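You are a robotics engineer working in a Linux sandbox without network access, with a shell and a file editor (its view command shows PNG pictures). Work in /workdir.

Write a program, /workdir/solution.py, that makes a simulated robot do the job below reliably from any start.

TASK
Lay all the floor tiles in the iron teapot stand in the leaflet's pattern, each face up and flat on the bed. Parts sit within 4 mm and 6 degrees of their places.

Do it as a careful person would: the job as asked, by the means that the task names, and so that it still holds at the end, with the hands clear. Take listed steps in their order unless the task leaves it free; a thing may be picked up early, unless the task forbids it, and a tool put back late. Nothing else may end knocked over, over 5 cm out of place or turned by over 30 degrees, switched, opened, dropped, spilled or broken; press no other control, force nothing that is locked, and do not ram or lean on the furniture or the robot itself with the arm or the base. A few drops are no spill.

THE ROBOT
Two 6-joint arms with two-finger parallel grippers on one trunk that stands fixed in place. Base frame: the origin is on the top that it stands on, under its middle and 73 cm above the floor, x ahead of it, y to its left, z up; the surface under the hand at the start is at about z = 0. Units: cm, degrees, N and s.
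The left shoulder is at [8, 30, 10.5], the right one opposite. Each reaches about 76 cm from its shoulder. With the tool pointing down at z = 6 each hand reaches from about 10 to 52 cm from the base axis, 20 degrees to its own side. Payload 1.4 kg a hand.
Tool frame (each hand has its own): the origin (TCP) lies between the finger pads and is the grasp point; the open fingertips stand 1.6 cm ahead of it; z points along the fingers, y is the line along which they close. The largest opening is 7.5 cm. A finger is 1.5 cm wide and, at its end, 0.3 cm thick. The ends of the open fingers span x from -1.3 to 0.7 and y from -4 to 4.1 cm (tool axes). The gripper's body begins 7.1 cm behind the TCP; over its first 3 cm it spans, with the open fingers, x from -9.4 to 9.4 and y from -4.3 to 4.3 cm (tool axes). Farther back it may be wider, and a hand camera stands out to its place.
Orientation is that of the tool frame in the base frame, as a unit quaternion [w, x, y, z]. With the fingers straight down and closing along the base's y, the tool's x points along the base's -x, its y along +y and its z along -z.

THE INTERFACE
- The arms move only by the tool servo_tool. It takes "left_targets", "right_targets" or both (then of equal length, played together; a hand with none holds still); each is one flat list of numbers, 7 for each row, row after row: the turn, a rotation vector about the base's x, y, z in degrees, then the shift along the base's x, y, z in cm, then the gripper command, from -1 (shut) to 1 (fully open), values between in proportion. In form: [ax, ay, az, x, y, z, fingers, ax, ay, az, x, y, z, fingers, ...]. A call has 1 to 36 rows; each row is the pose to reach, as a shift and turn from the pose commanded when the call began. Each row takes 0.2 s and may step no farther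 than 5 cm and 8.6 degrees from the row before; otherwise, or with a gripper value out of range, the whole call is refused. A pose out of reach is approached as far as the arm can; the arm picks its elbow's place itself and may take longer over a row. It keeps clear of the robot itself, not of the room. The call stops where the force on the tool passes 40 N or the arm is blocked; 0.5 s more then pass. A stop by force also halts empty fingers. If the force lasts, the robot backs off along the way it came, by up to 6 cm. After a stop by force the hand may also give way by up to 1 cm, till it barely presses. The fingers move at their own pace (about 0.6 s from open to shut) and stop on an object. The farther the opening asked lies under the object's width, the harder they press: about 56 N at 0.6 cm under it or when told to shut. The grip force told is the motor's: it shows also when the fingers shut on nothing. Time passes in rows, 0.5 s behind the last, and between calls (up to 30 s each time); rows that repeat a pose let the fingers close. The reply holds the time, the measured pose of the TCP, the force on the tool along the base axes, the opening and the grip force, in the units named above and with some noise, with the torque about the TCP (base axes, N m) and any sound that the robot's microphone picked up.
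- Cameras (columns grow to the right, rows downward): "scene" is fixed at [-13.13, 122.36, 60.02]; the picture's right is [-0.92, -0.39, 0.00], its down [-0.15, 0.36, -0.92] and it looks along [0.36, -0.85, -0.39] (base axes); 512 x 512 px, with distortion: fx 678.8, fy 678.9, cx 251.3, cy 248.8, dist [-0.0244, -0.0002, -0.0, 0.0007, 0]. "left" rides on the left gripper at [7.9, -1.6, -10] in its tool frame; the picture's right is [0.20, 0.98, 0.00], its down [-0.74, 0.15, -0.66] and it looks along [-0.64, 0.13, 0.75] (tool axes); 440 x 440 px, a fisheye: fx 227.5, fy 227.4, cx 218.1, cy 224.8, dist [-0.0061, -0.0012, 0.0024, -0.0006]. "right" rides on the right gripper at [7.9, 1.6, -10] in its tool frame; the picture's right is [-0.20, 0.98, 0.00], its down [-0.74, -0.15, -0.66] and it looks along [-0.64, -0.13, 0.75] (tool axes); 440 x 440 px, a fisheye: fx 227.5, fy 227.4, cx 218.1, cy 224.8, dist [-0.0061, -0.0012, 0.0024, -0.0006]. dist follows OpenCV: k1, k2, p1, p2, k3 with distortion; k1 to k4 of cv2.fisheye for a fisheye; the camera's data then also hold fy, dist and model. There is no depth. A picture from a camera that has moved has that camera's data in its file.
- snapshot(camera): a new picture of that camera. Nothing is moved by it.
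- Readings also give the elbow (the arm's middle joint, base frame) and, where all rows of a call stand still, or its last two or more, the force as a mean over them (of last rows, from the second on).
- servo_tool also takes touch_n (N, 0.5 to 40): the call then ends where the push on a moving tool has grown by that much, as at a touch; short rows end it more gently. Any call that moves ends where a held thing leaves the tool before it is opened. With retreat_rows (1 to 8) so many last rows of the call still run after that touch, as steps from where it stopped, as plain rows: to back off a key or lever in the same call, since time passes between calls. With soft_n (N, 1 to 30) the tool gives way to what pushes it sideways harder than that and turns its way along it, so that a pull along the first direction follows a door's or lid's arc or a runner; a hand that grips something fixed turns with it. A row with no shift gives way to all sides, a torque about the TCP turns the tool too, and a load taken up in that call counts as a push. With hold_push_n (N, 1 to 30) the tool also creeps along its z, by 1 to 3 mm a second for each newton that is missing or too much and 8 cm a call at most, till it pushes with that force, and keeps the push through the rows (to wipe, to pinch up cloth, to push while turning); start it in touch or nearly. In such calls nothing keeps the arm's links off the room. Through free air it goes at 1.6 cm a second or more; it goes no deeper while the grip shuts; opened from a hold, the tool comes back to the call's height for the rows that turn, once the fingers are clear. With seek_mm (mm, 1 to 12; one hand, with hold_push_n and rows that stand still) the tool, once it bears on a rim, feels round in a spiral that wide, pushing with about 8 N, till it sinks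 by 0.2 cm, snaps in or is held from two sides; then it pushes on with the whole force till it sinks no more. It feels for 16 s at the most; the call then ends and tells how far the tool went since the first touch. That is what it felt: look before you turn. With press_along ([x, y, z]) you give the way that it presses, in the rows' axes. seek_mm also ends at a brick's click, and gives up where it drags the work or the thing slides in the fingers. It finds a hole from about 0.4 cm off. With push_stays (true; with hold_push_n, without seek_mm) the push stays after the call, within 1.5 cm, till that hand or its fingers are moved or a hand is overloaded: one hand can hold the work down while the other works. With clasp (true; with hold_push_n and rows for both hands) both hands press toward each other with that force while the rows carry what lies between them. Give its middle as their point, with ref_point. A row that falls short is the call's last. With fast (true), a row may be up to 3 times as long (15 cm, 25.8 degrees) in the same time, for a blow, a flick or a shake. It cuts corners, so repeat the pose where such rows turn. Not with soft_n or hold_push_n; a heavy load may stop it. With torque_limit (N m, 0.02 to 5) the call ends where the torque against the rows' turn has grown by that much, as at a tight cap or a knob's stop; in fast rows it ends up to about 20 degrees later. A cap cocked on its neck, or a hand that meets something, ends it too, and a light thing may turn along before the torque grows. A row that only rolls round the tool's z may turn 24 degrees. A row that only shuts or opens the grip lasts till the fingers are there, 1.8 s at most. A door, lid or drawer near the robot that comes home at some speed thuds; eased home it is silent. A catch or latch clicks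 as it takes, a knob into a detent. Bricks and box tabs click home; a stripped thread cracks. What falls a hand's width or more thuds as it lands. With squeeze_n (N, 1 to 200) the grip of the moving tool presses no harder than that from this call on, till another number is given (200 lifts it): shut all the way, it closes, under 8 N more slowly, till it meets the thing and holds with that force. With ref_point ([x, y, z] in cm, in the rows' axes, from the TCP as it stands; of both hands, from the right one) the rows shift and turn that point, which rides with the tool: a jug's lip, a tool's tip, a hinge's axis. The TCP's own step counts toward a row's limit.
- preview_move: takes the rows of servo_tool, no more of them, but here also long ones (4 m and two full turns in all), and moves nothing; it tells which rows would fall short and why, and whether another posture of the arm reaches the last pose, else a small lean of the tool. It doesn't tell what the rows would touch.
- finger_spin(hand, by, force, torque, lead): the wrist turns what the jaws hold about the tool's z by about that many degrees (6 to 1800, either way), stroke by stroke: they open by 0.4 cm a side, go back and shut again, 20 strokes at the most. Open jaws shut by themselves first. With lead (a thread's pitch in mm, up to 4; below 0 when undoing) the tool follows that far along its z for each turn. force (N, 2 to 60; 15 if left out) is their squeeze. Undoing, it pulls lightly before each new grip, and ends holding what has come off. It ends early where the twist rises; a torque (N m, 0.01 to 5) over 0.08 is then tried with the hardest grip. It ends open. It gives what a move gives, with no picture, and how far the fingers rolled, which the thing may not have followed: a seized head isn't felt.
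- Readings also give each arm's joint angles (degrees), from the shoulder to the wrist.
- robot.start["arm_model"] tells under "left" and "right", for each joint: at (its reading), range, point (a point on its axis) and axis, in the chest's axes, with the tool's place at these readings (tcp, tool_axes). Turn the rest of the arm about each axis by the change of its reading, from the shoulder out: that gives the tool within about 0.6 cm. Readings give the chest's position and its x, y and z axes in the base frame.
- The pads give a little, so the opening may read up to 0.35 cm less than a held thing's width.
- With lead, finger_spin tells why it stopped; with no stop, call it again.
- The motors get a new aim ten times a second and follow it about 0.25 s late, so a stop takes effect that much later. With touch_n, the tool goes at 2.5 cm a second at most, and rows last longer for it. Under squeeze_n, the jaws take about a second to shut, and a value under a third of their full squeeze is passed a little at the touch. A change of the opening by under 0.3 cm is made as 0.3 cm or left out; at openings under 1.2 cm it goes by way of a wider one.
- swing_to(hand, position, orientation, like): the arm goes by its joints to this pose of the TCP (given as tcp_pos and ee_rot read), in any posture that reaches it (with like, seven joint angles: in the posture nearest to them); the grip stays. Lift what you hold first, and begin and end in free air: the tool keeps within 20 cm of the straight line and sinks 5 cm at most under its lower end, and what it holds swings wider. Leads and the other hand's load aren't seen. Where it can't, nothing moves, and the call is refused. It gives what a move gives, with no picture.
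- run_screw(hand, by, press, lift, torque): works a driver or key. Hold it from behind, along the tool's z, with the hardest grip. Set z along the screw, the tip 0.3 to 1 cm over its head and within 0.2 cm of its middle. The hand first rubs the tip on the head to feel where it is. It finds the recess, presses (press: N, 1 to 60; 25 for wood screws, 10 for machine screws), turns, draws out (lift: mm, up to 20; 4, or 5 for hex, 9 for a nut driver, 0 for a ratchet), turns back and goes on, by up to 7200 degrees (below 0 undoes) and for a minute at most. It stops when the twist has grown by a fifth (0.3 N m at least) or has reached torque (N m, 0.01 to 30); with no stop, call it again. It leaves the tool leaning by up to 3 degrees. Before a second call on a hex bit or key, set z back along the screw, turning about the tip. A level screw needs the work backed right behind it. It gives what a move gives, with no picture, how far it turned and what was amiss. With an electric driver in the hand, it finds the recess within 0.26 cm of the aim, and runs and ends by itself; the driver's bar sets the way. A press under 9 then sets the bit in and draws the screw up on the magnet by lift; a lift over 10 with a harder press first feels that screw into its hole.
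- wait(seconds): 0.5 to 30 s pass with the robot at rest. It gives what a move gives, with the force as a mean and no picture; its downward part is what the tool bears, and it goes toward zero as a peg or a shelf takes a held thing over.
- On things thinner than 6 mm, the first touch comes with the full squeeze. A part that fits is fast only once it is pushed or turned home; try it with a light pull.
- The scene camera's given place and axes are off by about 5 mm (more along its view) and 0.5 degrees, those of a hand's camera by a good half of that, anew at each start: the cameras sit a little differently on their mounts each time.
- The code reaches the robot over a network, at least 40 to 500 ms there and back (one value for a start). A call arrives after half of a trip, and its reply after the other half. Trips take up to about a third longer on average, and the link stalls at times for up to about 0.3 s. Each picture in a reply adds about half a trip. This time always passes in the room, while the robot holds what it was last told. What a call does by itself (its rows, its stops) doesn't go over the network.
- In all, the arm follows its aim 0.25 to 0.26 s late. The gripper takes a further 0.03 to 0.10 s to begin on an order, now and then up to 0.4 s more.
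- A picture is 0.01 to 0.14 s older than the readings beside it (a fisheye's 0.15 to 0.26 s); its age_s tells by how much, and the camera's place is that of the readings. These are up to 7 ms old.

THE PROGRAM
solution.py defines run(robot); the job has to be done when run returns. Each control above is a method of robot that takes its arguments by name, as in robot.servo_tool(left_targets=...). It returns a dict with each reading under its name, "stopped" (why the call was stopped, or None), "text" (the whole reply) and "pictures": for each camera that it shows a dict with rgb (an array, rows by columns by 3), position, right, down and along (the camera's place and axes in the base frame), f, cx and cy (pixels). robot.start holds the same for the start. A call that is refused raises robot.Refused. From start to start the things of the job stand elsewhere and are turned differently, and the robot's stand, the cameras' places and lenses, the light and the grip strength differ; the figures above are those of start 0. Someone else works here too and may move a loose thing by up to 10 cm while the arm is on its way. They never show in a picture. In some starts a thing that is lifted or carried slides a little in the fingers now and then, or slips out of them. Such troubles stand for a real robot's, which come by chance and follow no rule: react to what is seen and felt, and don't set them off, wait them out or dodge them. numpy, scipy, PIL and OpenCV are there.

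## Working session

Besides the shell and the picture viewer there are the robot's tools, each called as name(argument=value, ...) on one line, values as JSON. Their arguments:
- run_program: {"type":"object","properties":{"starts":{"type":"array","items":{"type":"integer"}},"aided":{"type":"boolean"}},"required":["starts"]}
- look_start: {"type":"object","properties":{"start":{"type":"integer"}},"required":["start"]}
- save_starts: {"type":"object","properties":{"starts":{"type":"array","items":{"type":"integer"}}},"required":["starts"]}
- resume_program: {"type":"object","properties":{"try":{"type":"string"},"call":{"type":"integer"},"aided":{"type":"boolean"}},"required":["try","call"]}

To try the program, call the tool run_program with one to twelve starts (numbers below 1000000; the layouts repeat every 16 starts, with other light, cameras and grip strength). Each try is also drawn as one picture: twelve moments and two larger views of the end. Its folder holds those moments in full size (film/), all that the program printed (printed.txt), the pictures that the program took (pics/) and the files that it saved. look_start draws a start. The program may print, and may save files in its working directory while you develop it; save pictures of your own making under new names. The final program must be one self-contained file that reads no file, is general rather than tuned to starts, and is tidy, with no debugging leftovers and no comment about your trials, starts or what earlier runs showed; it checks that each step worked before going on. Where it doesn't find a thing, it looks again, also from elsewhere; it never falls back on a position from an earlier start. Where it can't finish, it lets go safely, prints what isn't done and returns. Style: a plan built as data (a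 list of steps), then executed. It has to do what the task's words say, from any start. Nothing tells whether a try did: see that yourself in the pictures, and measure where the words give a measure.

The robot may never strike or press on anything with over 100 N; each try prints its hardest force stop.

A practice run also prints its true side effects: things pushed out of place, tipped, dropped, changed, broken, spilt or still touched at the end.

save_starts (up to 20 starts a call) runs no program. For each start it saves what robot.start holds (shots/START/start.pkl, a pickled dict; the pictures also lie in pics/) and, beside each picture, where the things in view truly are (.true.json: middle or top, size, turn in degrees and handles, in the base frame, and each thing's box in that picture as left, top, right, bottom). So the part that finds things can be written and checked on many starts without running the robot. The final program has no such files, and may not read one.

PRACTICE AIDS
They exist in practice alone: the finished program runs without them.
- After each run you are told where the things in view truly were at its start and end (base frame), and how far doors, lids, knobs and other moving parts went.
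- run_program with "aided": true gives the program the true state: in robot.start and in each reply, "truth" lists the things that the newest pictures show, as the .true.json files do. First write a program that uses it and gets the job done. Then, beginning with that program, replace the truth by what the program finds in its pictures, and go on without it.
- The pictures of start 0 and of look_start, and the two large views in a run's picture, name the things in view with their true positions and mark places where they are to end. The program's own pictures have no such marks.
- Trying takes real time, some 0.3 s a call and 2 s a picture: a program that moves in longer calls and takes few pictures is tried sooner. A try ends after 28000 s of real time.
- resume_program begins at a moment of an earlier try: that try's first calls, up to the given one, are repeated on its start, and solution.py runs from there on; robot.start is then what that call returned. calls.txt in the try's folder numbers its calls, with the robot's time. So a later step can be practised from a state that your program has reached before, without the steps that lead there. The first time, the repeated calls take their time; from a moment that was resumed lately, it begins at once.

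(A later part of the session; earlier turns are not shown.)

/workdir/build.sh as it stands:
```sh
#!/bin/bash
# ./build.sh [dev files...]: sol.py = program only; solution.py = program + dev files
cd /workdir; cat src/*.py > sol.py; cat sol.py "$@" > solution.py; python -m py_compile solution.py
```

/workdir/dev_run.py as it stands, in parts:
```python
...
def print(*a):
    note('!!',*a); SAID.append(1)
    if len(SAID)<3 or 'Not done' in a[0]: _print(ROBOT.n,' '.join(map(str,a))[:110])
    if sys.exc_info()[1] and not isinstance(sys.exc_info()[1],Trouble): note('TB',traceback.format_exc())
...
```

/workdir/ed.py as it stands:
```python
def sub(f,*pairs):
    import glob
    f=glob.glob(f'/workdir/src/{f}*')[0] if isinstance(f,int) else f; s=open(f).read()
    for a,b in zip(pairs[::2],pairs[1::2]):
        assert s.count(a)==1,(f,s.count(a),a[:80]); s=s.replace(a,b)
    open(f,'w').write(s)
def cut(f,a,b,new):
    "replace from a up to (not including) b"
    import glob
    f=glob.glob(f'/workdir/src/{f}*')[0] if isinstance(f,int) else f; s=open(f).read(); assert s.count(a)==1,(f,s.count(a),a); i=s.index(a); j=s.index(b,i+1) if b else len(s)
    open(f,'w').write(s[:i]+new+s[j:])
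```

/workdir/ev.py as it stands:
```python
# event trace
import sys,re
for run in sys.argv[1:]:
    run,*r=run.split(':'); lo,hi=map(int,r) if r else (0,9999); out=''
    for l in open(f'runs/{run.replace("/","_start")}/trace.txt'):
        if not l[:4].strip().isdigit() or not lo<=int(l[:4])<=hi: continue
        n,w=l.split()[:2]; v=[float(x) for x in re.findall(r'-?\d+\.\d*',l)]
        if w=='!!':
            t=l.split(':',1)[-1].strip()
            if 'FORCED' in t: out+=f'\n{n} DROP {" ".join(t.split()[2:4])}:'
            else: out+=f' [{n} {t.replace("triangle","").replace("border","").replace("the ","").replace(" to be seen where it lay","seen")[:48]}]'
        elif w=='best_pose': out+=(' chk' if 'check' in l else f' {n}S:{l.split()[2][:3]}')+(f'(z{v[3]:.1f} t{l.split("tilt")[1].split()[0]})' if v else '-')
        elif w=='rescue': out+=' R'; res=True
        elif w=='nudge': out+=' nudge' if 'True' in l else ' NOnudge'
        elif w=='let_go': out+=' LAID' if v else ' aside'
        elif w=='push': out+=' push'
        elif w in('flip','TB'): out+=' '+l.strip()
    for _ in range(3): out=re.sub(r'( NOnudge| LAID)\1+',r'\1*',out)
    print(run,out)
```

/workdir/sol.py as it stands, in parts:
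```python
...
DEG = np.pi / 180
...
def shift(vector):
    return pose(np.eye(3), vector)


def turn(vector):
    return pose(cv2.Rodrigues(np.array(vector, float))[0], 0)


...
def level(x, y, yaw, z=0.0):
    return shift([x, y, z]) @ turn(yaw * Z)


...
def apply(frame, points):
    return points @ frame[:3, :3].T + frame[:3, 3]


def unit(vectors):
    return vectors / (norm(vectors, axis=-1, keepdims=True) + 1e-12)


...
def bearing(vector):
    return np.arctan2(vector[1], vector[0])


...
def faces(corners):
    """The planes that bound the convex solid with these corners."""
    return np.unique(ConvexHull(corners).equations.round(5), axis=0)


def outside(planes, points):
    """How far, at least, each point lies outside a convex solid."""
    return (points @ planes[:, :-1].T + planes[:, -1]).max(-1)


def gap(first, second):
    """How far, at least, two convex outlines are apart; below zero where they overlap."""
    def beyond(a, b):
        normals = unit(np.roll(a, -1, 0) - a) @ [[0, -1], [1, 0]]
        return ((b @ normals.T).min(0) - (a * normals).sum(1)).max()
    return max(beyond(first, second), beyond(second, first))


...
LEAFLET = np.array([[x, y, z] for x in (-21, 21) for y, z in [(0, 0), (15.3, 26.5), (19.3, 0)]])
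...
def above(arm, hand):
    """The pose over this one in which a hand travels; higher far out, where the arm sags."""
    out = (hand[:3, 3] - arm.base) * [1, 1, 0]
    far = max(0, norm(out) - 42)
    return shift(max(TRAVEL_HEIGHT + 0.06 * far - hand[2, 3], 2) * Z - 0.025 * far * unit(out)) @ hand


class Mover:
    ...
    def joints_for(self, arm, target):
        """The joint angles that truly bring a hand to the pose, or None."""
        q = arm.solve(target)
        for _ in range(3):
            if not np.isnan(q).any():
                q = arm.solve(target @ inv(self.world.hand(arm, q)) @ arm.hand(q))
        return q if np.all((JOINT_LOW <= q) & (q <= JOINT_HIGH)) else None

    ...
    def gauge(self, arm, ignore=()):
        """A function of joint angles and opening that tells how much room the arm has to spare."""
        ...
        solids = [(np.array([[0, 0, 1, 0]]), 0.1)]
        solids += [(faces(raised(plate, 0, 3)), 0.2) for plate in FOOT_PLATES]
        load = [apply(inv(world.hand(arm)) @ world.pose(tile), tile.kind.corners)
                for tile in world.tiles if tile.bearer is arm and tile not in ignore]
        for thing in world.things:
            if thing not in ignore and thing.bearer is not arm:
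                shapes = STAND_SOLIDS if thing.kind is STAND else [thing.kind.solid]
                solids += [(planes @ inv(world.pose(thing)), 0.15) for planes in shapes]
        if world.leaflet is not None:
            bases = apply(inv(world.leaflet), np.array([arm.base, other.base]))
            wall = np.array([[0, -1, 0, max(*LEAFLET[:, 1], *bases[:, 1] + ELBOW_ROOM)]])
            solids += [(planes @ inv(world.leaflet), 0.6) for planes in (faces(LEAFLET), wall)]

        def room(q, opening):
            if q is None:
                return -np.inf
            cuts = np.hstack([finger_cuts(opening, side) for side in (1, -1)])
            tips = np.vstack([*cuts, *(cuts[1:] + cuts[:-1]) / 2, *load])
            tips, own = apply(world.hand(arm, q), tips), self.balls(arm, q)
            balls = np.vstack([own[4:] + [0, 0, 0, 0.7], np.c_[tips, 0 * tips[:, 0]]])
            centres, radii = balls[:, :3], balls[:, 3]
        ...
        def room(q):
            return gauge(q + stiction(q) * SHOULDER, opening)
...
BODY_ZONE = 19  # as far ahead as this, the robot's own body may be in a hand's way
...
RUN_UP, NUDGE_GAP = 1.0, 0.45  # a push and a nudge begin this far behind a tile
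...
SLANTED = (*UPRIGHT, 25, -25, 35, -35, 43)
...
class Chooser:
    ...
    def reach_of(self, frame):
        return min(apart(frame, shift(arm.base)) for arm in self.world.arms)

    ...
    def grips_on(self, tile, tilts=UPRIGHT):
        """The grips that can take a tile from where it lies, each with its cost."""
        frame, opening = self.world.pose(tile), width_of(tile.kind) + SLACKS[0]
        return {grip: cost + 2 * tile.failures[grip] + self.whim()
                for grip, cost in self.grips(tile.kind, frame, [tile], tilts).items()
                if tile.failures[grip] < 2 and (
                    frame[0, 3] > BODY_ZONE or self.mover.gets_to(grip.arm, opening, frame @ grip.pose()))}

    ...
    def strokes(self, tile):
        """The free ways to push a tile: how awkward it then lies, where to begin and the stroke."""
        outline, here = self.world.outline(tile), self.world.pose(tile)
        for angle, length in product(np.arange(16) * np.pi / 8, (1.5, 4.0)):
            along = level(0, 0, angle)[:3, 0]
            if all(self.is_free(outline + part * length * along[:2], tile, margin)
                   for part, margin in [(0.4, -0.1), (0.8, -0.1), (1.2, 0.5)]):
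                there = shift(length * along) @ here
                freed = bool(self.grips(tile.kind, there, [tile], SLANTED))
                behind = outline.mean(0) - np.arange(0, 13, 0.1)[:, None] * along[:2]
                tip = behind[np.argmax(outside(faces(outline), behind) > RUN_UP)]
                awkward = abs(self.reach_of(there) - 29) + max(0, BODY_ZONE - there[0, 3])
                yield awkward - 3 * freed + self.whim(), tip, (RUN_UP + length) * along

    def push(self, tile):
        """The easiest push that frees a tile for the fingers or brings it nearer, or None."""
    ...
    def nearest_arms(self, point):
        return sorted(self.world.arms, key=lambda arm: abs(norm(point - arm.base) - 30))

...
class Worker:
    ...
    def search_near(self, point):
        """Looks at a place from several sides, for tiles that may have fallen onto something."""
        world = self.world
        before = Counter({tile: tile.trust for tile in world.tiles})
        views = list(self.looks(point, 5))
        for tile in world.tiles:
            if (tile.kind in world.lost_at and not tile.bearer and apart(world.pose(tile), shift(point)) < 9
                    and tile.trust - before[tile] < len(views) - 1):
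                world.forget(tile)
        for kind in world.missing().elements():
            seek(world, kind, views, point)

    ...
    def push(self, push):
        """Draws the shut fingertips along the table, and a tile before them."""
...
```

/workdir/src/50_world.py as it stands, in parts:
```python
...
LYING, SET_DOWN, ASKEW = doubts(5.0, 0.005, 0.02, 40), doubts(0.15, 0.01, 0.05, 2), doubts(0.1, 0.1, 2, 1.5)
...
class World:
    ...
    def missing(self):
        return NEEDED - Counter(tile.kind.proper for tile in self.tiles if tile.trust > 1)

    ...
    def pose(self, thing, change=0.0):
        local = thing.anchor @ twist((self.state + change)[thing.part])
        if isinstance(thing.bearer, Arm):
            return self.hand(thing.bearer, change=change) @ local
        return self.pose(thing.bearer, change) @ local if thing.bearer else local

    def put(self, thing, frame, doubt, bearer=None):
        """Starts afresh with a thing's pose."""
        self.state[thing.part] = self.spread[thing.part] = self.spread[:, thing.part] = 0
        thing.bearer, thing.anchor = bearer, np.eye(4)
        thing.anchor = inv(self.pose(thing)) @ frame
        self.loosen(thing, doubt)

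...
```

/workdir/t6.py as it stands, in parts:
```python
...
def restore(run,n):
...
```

View /workdir/v/a.png

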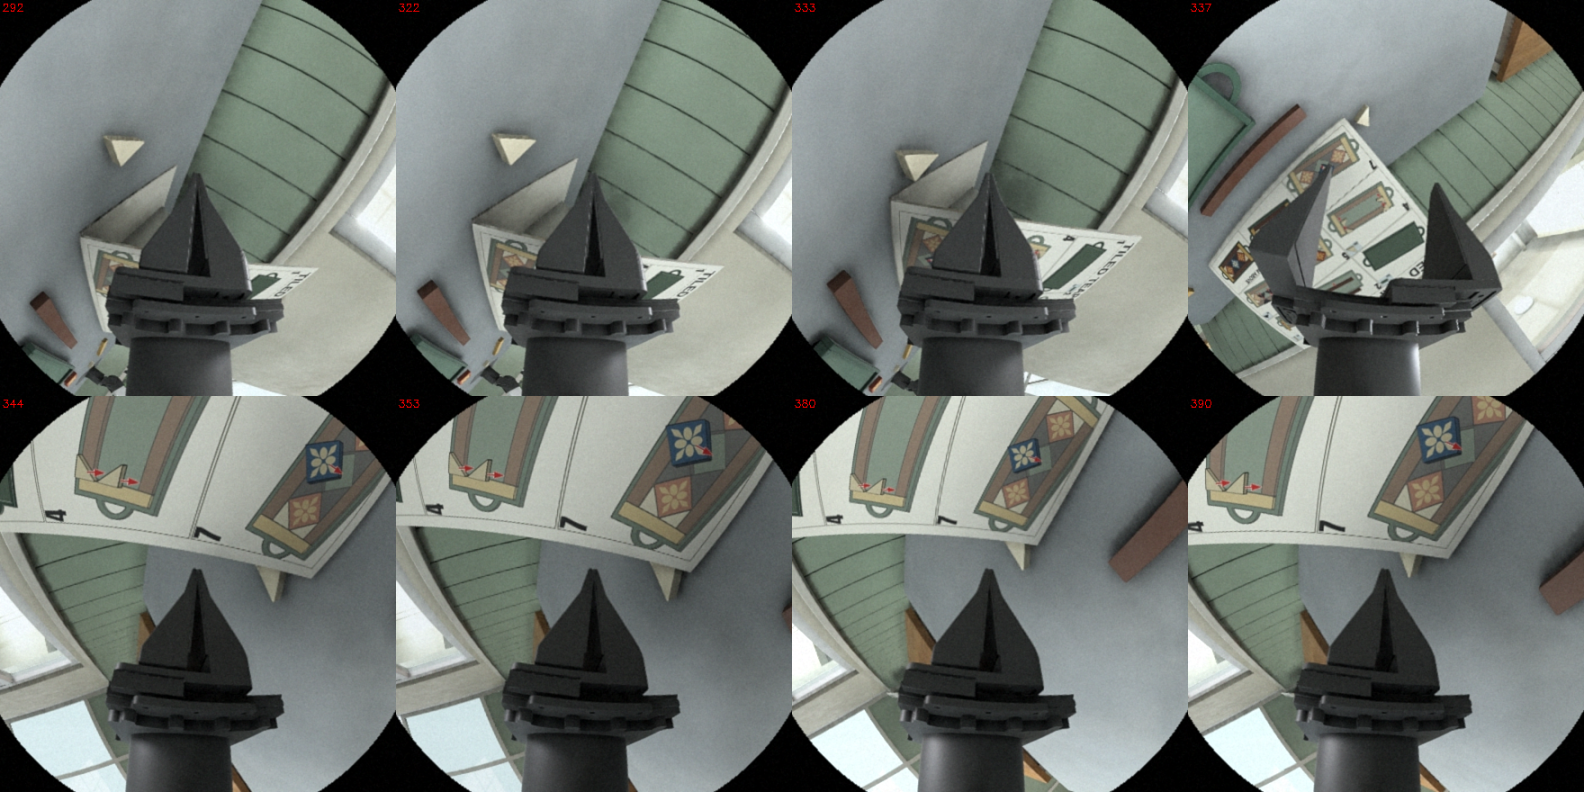

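```bash
cd /workdir && cat > a36.py <<'E'
from t6 import *
run='028_start114'
k,w,v=restore(run,292); t=[t for t in w.tiles if w.pose(t)[0,3]>70][0]; arm=w.arms[0]; room=k.mover.gauge(arm,[t]); J=lambda h:k.mover.joints_for(arm,h)
for d in ([0,0,0],[-1,-1.2,0]):
  w.put(t,shift(d)@w.pose(t),SET_DOWN); print(w.pose(t)[:2,3])
  for cost,tip,stroke in k.choose.strokes(t):
    if norm(stroke)>3 or stroke[0]>1.5 or stroke[1]<-1.5: continue
    out=[]
    for tilt,roll,veer in product(range(40,76,3),(0,30,-30,60,-60,85,-85,105,-105),(0,9,-9,18,-18,27,-27,35,-35,45,-45,55,-55)):
        s=level(*tip,bearing(tip-arm.base[:2])+veer*DEG,.9)@turn(-tilt*DEG*Y)@turn(roll*DEG*Z); q=J(s)
        if q is not None: out.append((round(min(room(J(h),0) for h in (s,above(arm,s),shift(stroke)@s)),2),tilt,roll,veer,round(q[2]/DEG)))
    print(round(bearing(stroke)/DEG),'%.1f'%cost,tip.round(1),[tuple(map(float,o)) for o in sorted(out)[::-1][:3]])
E
python a36.py
```

```text
[78.11 23.03]
68 43.9 [77.6 21.2] [(0.45, 58.0, -85.0, -35.0, 42.0), (0.11, 61.0, -85.0, -35.0, 48.0), (-0.27, 61.0, -85.0, -27.0, 55.0)]
90 43.3 [78.5 20.9] [(-0.19, 61.0, -85.0, -35.0, 40.0), (-0.25, 58.0, -85.0, -35.0, 32.0), (-0.27, 64.0, -85.0, -35.0, 46.0)]
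112 42.8 [79.5 20.8] [(-0.98, 61.0, -85.0, -35.0, 27.0), (-0.99, 64.0, -85.0, -35.0, 36.0), (-1.02, 67.0, -85.0, -35.0, 42.0)]
135 42.3 [81.4 20.3] [(-2.41, 73.0, -85.0, -35.0, 31.0), (-2.84, 70.0, -60.0, -27.0, 24.0), (-3.04, 67.0, -85.0, -27.0, 31.0)]
158 42.0 [81.3 22.1] [(-1.31, 70.0, -85.0, -35.0, 29.0), (-1.52, 73.0, -85.0, -35.0, 35.0), (-2.01, 64.0, -85.0, -27.0, 27.0)]
180 42.0 [80.7 23.2] [(-0.38, 67.0, -85.0, -35.0, 33.0), (-0.91, 70.0, -85.0, -35.0, 39.0), (-1.01, 61.0, -85.0, -27.0, 28.0)]
-158 42.1 [80.2 24. ] [(0.09, 64.0, -85.0, -35.0, 31.0), (-0.38, 67.0, -85.0, -35.0, 39.0), (-0.47, 61.0, -85.0, -27.0, 36.0)]
[77.11 21.83]
68 43.0 [76.6 20. ] [(-0.08, 64.0, 85.0, -18.0, 43.0), (-0.56, 67.0, 85.0, -18.0, 48.0), (-0.7, 67.0, -85.0, -35.0, 61.0)]
90 42.4 [77.5 19.7] [(-0.37, 64.0, -85.0, -35.0, 52.0), (-0.38, 67.0, -85.0, -35.0, 56.0), (-0.38, 61.0, -85.0, -35.0, 47.0)]
112 41.9 [78.5 19.6] [(-0.91, 70.0, -85.0, -45.0, 36.0), (-0.91, 61.0, -85.0, -35.0, 38.0), (-0.95, 64.0, -85.0, -35.0, 44.0)]
135 41.4 [80.4 19.1] [(-2.5, 73.0, -85.0, -35.0, 40.0), (-2.5, 67.0, -85.0, -35.0, 29.0), (-2.52, 70.0, -85.0, -35.0, 36.0)]
158 41.1 [80.3 20.9] [(-1.45, 70.0, -85.0, -35.0, 40.0), (-1.46, 67.0, -85.0, -35.0, 34.0), (-1.47, 73.0, -85.0, -35.0, 44.0)]
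180 41.1 [79.7 22. ] [(-0.45, 64.0, -85.0, -35.0, 36.0), (-0.45, 61.0, -85.0, -35.0, 26.0), (-0.89, 67.0, -85.0, -35.0, 42.0)]
-158 41.3 [79.2 22.8] [(0.01, 61.0, -85.0, -35.0, 34.0), (-0.38, 64.0, -85.0, -27.0, 50.0), (-0.38, 61.0, -85.0, -27.0, 44.0)]
```

```bash
cd /workdir && python - <<'E'
from ed import *
sub(70,'''        if world.leaflet is not None:
            others.append(apply(world.leaflet, LEAFLET[[0, 3, 5, 2]])[:, :2])
        return (outside(faces(self.table), outline).max() < 2
                and all(gap(outline, other) > margin for other in others))
''','''        return (outside(faces(self.table), outline).max() < 2 and self.from_leaflet(outline) > margin
                and all(gap(outline, other) > margin for other in others))

    def from_leaflet(self, outline):
        leaflet = self.world.leaflet
        return np.inf if leaflet is None else gap(outline, apply(leaflet, LEAFLET[[0, 3, 5, 2]])[:, :2])
''','''                awkward = abs(self.reach_of(there) - 29) + max(0, BODY_ZONE - there[0, 3])
''','''                way_home = np.array([there[:2, 3], self.nearest_arms(there[:3, 3])[0].base[:2]])
                awkward = (abs(self.reach_of(there) - 29) + max(0, BODY_ZONE - there[0, 3])
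                           + 2 * max(0, 7 - self.from_leaflet(way_home)))
''')
sub(80,'for kind in world.missing().elements():','for kind in world.missing().elements() if views else ():')
E
./build.sh dev_log.py dev_run.py; cat > a36.py <<'E'
from t6 import *
run='028_start114'
k,w,v=restore(run,292); w.robot.preview_move=lambda **k:{'text':''}; t=[t for t in w.tiles if w.pose(t)[0,3]>70][0]
for i in range(9):
    if k.choose.grips_on(t,SLANTED): print('grip'); break
    p=k.choose.push(t); print(w.pose(t)[:2,3],p.stroke,p.manner[1:]); w.put(t,shift(p.stroke-RUN_UP*unit(p.stroke))@w.pose(t),SET_DOWN)
E
python a36.py; python ev.py 028/120 028/121 028/125 | cut -c1-700; grep -n "large\|inspect" runs/028_start120/trace.txt | cut -c1-170 | sed -n 2,40p
```

```text
[78.11 23.03] [0.96 2.31 0.  ] (58, -85)
[78.68 24.42] [-1.77 -1.77  0.  ] (64, -85)
[77.62 23.36] [0.  2.5 0. ] (58, -85)
[77.62 24.86] [-4.62  1.91  0.  ] (66, -85)
[73.93 26.39] [-4.62  1.91  0.  ] (52, -85)
[70.23 27.92] [-4.62  1.91  0.  ] (45, 85)
[66.53 29.45] [-5.  0.  0.] (35, 85)
grip
028/120  aside aside LAID push [178 right hand can't come down to a long ] push LAID* chk(z-88.5 t3) LAID* chk(z-88.6 t0) LAID chk(z90.8 t5) LAID [832 not right: large  at (3.6, -1.82)] [843 not right: large  at (3.6, -1.82)] [854 not right: large  at (3.6, -1.82)] [865 not right: large  at (3.6, -1.82)] [865 check whole pattern]
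028/121  LAID* aside LAID* aside LAID push [386 left hand can't come down to a small ] [398 left hand can't come down to a small ] push push LAID aside LAID [586 right hand can't come down to a red flower] aside LAID* chk(z99.9 t2) LAID chk(z-79.7 t0) LAID chk(z100.2 t1) aside LAID
028/125  aside aside aside aside aside LAID* [352 fingers missed a short ] LAID* chk(z-2.6 t1) LAID chk(z-48.4 t0) LAID [780 a large  doesn't lie as it was last seen] LAID chk(z-48.6 t1) LAID chk(z131.0 t4) LAID
2:  48 confirm large triangle [ 52.85  -1.01 -96.56]
3:  51   confirm large triangle [ 52.05  -0.84 -96.65]
6:  54 confirm large triangle [ 52.05  -0.82 -96.71]
7:  57   confirm large triangle [ 52.28  -0.97 -96.64]
14:  84 take large triangle [ 52.3   -0.98 -96.64] left 180 -25
142: 584 take large triangle [  20.53   -1.31 -156.95] right 180 0
155: 634   best_pose large triangle merit 0.98 [ 32.53 -30.86 -88.51] z 1.38 tilt 3 check
156: 637 take large triangle [ 27.89  -1.63 158.03] right 0 0
167: 678 take large triangle [ 26.04 -62.61  50.62] right 180 0
178: 728   best_pose large triangle merit 1.01 [ 32.52 -38.1  -88.61] z 1.44 tilt 0 check
179: 731 take large triangle [  11.71  -69.   -136.7 ] right 0 0
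190: 776   best_pose large triangle merit 0.92 [ 36.66 -38.13  90.75] z 1.40 tilt 5 check
207: 832 set_right large triangle [ 0.66 -0.08 -0.01  0.02 -0.36]
209: 832 set_right large triangle [ 0.66 -0.08 -0.01  0.02 -0.36]
211: 832 set_right large triangle [ 0.66 -0.08 -0.01  0.02 -0.36]
213: 832 set_right large triangle [-0.29  0.01  0.    0.03 -0.52]
215: 832 set_right large triangle [-0.29  0.01  0.    0.03 -0.52]
217: 832 set_right large triangle [-0.29  0.01  0.    0.03 -0.52]
219: 832 !! check the whole pattern: not right: large triangle at (3.6, -1.82)
225: 843 set_right large triangle [ 0.62 -0.14 -0.01  0.02 -0.04]
227: 843 set_right large triangle [ 0.62 -0.14 -0.01  0.02 -0.04]
229: 843 set_right large triangle [ 0.62 -0.14 -0.01  0.02 -0.04]
231: 843 set_right large triangle [-0.28  0.01  0.    0.03 -0.44]
233: 843 set_right large triangle [-0.28  0.01  0.    0.03 -0.44]
235: 843 set_right large triangle [-0.28  0.01  0.    0.03 -0.44]
237: 843 !! check the whole pattern: not right: large triangle at (3.6, -1.82)
243: 854 set_right large triangle [ 0.67 -0.07 -0.01  0.02 -0.31]
245: 854 set_right large triangle [ 0.67 -0.07 -0.01  0.02 -0.31]
247: 854 set_right large triangle [ 0.67 -0.07 -0.01  0.02 -0.31]
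249: 854 set_right large triangle [-0.27  0.    0.    0.03 -0.4 ]
251: 854 set_right large triangle [-0.27  0.    0.    0.03 -0.4 ]
253: 854 set_right large triangle [-0.27  0.    0.    0.03 -0.4 ]
255: 854 !! check the whole pattern: not right: large triangle at (3.6, -1.82)
261: 865 set_right large triangle [ 0.68 -0.08 -0.01  0.02 -0.17]
263: 865 set_right large triangle [ 0.68 -0.08 -0.01  0.02 -0.17]
265: 865 set_right large triangle [ 0.68 -0.08 -0.01  0.02 -0.17]
267: 865 set_right large triangle [-0.27  0.01  0.    0.03 -0.39]
269: 865 set_right large triangle [-0.27  0.01  0.    0.03 -0.39]
271: 865 set_right large triangle [-0.27  0.01  0.    0.03 -0.39]
```

```bash
cd /workdir && ls && wc -l src/*.py && sed -n 140,260p runs/028_start120/trace.txt | cut -c1-220
```

```text
__pycache__
a1.py
a10.py
a11.py
a12.py
a13.py
a14.py
a15.py
a16.py
a17.py
a18.py
a19.py
a2.py
a20.py
a21.py
a22.py
a23.py
a24.py
a25.py
a26.py
a27.py
a28.py
a29.py
a3.py
a30.py
a31.py
a32.py
a33.py
a34.py
a35.py
a36.py
a4.py
a5.py
a6.py
a7.py
a8.py
a9.py
at.py
build.sh
col.pkl
crops.py
dev_drop.py
dev_exp0.py
dev_exp1.py
dev_exp2.py
dev_exp3.py
dev_film.py
dev_log.py
dev_roll.py
dev_run.py
dev_survey.py
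e1.py
ed.py
ev.py
exp3.py
fing.pkl
ht.sh
kin.py
lib0.py
lines.py
maps.py
nb.py
o1.txt
o2.txt
ov.py
p1.py
p1.txt
p2.py
p2.txt
p3.py
p4.py
pics
probe_base.py
pv.py
rows.py
rt.py
runs
shots
sj.py
sk.py
sk2.py
sk3.py
sol.py
sol_011.py
solution.py
src
src_011
src_015
src_016
src_018
src_019
src_020
src_024
src_028
start0
sup.py
t1.py
t2.py
t3.py
t4.py
t5.py
t6.py
t7.py
t8.py
t9.py
tr.py
v
vis0.py
vis1.py
   153 src/10_geometry.py
   142 src/20_things.py
   177 src/30_arm.py
   260 src/40_vision.py
   454 src/50_world.py
   127 src/55_fallen.py
   254 src/60_motion.py
   330 src/70_choices.py
   490 src/80_skills.py
    41 src/90_plan.py
  2428 total
 576   check_hold [ 0.06 -0.02  0.34  1.36 -0.11] slip [ 0.    0.    0.01  0.19  0.04 -0.03]
 581   let_go [ 0.25  0.13  0.    0.02 -0.73]
 584 take large triangle [  20.53   -1.31 -156.95] right 180 0
 596   take [-0.01  0.04 -0.05  0.04  0.36 -0.41] open 3.35
 599   check_hold [ 0.15 -0.19  2.97  0.83 -1.08] slip [-0.   -0.   -0.    0.   -0.    0.03]
 606   check_hold [-0.25 -0.34  1.81  1.53 -0.01] slip [ 0.   -0.    0.    0.01  0.05 -0.  ]
 606   hover goal [-0.26 -0.14  1.2   0.    0.  ]
 611   sink ['[-0.36  0.09  0.54  1.84 -0.14] lag [ 0.13  1.5   0.32 -0.35  0.01  0.02]']
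 612   check_hold [-0.34  0.06  0.55  1.79 -0.07] slip [ 0.   -0.    0.    0.01  0.07  0.  ]
 614   unload ['[-0.32 -0.06  0.81  0.91 -0.06] lag [ 0.11 -0.42  0.11 -0.08  0.01  0.02]']
 617   slide ['[-0.15 -0.01  0.82  0.99 -0.21] lag [ 0.32 -0.03  0.06 -0.12  0.01  0.23]']
 618   check_hold [-0.17 -0.01  0.82  1.01 -0.22] slip [ 0.    0.    0.   -0.01  0.07  0.01]
 619   slide ['[-0.02 -0.    0.82  1.    0.11] lag [ 0.02  0.04 -0.04  0.03 -0.03  0.14]']
 620   check_hold [-0.04  0.02  0.81  1.05  0.04] slip [-0.    0.    0.   -0.03  0.06  0.02]
 625   let_go [-0.12 -0.13  0.    0.03  0.25]
 634   best_pose large triangle merit 0.98 [ 32.53 -30.86 -88.51] z 1.38 tilt 3 check
 637 take large triangle [ 27.89  -1.63 158.03] right 0 0
 649   take [ 0.11 -0.01  0.06  0.02  0.15  0.02] open 3.36
 652   check_hold [0.09 0.02 2.81 0.62 0.74] slip [-0.   -0.   -0.   -0.   -0.02 -0.01]
 656   check_hold [-0.28 -0.13  1.92  1.39 -0.18] slip [-0.   -0.    0.   -0.02 -0.06  0.05]
 656   hover goal [-0.25  0.08  1.2   0.    0.  ]
 660   sink ['[-0.24  0.27  0.55  1.7  -0.02] lag [-0.14  1.74  0.33 -0.36 -0.05 -0.04]']
 661   check_hold [-0.29  0.24  0.55  1.66 -0.02] slip [-0.   -0.    0.   -0.02 -0.09  0.12]
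 667   unload ['[-0.27  0.05  1.03  0.37 -0.06] lag [-0.1  -0.6   0.12 -0.05  0.02 -0.04]']
 669   slide ['[ 0.05 -0.01  1.03  0.27  0.29] lag [-0.24 -0.05  0.04  0.07 -0.09 -0.01]']
 670   check_hold [0.03 0.01 1.05 0.74 0.31] slip [-0.01 -0.    0.02 -0.15 -0.89  0.22]
 675   let_go [ 0.   -0.01  0.    0.03  0.27]
 678 take large triangle [ 26.04 -62.61  50.62] right 180 0
 690   take [-0.04  0.04  0.09 -0.31  0.15  0.07] open 3.35
 693   check_hold [-0.27 -0.08  2.91  2.39 -1.44] slip [ 0.07 -0.   -0.21 -0.56 -1.41 -0.32]
 698   check_hold [ 0.32 -0.29  1.99  1.94 -0.33] slip [ 0.09 -0.01 -0.21 -0.29 -0.73 -0.66]
 698   hover goal [ 0.37 -0.08  1.2   0.    0.  ]
 702   sink ['[ 0.36  0.1   0.43  1.85 -0.4 ] lag [ 0.07  1.59  0.29 -0.08 -0.02 -0.02]']
 703   check_hold [ 0.36  0.05  0.46  1.77 -0.37] slip [ 0.1  -0.01 -0.2  -0.39 -0.93 -0.66]
 711   unload ['[ 0.35 -0.02  0.69  1.15 -0.35] lag [ 0.06 -1.21  0.12  0.07 -0.02 -0.01]']
 713   slide ['[ 0.01  0.01  0.7   1.19 -0.12] lag [-0.21 -0.05  0.07 -0.11  0.01 -0.15]']
 714   check_hold [-0.04  0.05  0.68  1.33 -0.2 ] slip [ 0.09 -0.01 -0.21 -0.48 -0.83 -0.64]
 719   let_go [ 0.01  0.09  0.    0.03 -0.27]
 728   best_pose large triangle merit 1.01 [ 32.52 -38.1  -88.61] z 1.44 tilt 0 check
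 731 take large triangle [  11.71  -69.   -136.7 ] right 0 0
 743   take [ 0.02 -0.01 -0.01  0.15 -0.07  0.12] open 3.36
 746   check_hold [-0.19  0.45  2.76  1.45 -1.24] slip [-0.    0.    0.   -0.04 -0.07  0.01]
 750   check_hold [ 0.21 -0.03  1.87  1.17 -0.04] slip [-0.    0.    0.   -0.05 -0.12  0.03]
 750   hover goal [0.23 0.08 1.2  0.   0.  ]
 754   sink ['[ 0.23  0.36  0.48  1.82 -0.16] lag [ 0.12  1.73  0.3  -0.34  0.12 -0.01]']
 755   check_hold [0.25 0.35 0.49 1.81 0.01] slip [-0.    0.    0.01 -0.07 -0.16  0.1 ]
 759   unload ['[0.25 0.23 0.85 0.88 0.12] lag [ 0.03 -0.61  0.07 -0.08  0.01  0.  ]']
 761   slide ['[-0.02 -0.01  0.87  0.34  0.05] lag [ 0.09 -0.    0.05  0.03  0.03  0.18]']
 762   check_hold [-0.08 -0.03  0.88  0.3  -0.07] slip [-0.    0.    0.01 -0.09 -0.2   0.12]
 767   let_go [-0.1  -0.07  0.    0.03 -0.84]
 776   best_pose large triangle merit 0.92 [ 36.66 -38.13  90.75] z 1.40 tilt 5 check
 776 take blue flower [23.64 10.23  1.8 ] right 0 0
 793   take [-0.04 -0.03  0.09  0.47 -0.17 -0.09] open 4.96
 796   check_hold [ 0.08 -0.13  3.14  3.42 -1.16] slip [-0.01  0.   -0.04 -0.33 -3.65 -0.16]
 802   check_hold [-0.13 -0.3   2.03  1.64  0.01] slip [-0.01  0.   -0.04 -0.43 -3.7  -0.18]
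 802   hover goal [-0.06 -0.09  1.2   0.    0.  ]
 805   sink ['[-0.03  0.07  0.69  1.44  0.03] lag [ 0.09  1.81  0.29 -0.32  0.09  0.12]']
 806   check_hold [-0.02  0.06  0.7   1.44  0.01] slip [-0.01  0.   -0.04 -0.48 -3.73 -0.2 ]
 813   unload ['[-0.07 -0.08  1.09  0.32 -0.07] lag [ 0.07 -1.01  0.01  0.01  0.01  0.02]']
 815   slide ['[ 0.04 -0.02  1.12  0.57  0.12] lag [ 0.01 -0.07  0.12  0.09 -0.01  0.13]']
 816   check_hold [-0.04 -0.02  1.12  0.61 -0.03] slip [-0.01  0.   -0.04 -0.53 -3.74 -0.22]
 821   sink ['[-0.02  0.19  0.61  1.71 -0.11] lag [ 0.09  1.91  0.04  0.05 -0.    0.14]']
 826   let_go [-0.07  0.14  0.    0.03  0.08]
 826 confirm small triangle [ 31.9  -44.46 135.26]
 829   confirm small triangle [ 31.91 -44.48 135.22]
 829 confirm short border [  34.29  -22.39 -178.68]
 832   confirm short border [  34.23  -22.41 -178.59]
 832 set_right large triangle [ 0.66 -0.08 -0.01  0.02 -0.36]
 832   set_right [ 0.66 -0.08 -0.01  0.02 -0.36]
 832 set_right large triangle [ 0.66 -0.08 -0.01  0.02 -0.36]
 832   set_right [ 0.66 -0.08 -0.01  0.02 -0.36]
 832 set_right large triangle [ 0.66 -0.08 -0.01  0.02 -0.36]
 832   set_right [ 0.66 -0.08 -0.01  0.02 -0.36]
 832 set_right large triangle [-0.29  0.01  0.    0.03 -0.52]
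 832   set_right [-0.29  0.01  0.    0.03 -0.52]
 832 set_right large triangle [-0.29  0.01  0.    0.03 -0.52]
 832   set_right [-0.29  0.01  0.    0.03 -0.52]
 832 set_right large triangle [-0.29  0.01  0.    0.03 -0.52]
 832   set_right [-0.29  0.01  0.    0.03 -0.52]
 832 !! check the whole pattern: not right: large triangle at (3.6, -1.82)
 835   find_stand stand [ 34.45 -34.39  91.45]
 837 confirm small triangle [ 31.93 -44.48 135.24]
 840   confirm small triangle [ 31.93 -44.48 135.16]
 840 confirm short border [  34.24  -22.4  -178.57]
 843   confirm short border [  34.23  -22.4  -178.57]
 843 set_right large triangle [ 0.62 -0.14 -0.01  0.02 -0.04]
 843   set_right [ 0.62 -0.14 -0.01  0.02 -0.04]
 843 set_right large triangle [ 0.62 -0.14 -0.01  0.02 -0.04]
 843   set_right [ 0.62 -0.14 -0.01  0.02 -0.04]
 843 set_right large triangle [ 0.62 -0.14 -0.01  0.02 -0.04]
 843   set_right [ 0.62 -0.14 -0.01  0.02 -0.04]
 843 set_right large triangle [-0.28  0.01  0.    0.03 -0.44]
 843   set_right [-0.28  0.01  0.    0.03 -0.44]
 843 set_right large triangle [-0.28  0.01  0.    0.03 -0.44]
 843   set_right [-0.28  0.01  0.    0.03 -0.44]
 843 set_right large triangle [-0.28  0.01  0.    0.03 -0.44]
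 843   set_right [-0.28  0.01  0.    0.03 -0.44]
 843 !! check the whole pattern: not right: large triangle at (3.6, -1.82)
 846   find_stand stand [ 34.46 -34.38  91.48]
 848 confirm small triangle [ 31.94 -44.47 135.21]
 851   confirm small triangle [ 31.94 -44.47 135.19]
 851 confirm short border [  34.23  -22.39 -178.54]
 854   confirm short border [  34.22  -22.4  -178.53]
 854 set_right large triangle [ 0.67 -0.07 -0.01  0.02 -0.31]
 854   set_right [ 0.67 -0.07 -0.01  0.02 -0.31]
 854 set_right large triangle [ 0.67 -0.07 -0.01  0.02 -0.31]
 854   set_right [ 0.67 -0.07 -0.01  0.02 -0.31]
 854 set_right large triangle [ 0.67 -0.07 -0.01  0.02 -0.31]
 854   set_right [ 0.67 -0.07 -0.01  0.02 -0.31]
 854 set_right large triangle [-0.27  0.    0.    0.03 -0.4 ]
 854   set_right [-0.27  0.    0.    0.03 -0.4 ]
 854 set_right large triangle [-0.27  0.    0.    0.03 -0.4 ]
 854   set_right [-0.27  0.    0.    0.03 -0.4 ]
 854 set_right large triangle [-0.27  0.    0.    0.03 -0.4 ]
 854   set_right [-0.27  0.    0.    0.03 -0.4 ]
 854 !! check the whole pattern: not right: large triangle at (3.6, -1.82)
 857   find_stand stand [ 34.46 -34.37  91.5 ]
 859 confirm small triangle [ 31.94 -44.46 135.22]
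 862   confirm small triangle [ 31.94 -44.46 135.22]
 862 confirm short border [  34.22  -22.39 -178.53]
 865   confirm short border [  34.22  -22.38 -178.53]
```

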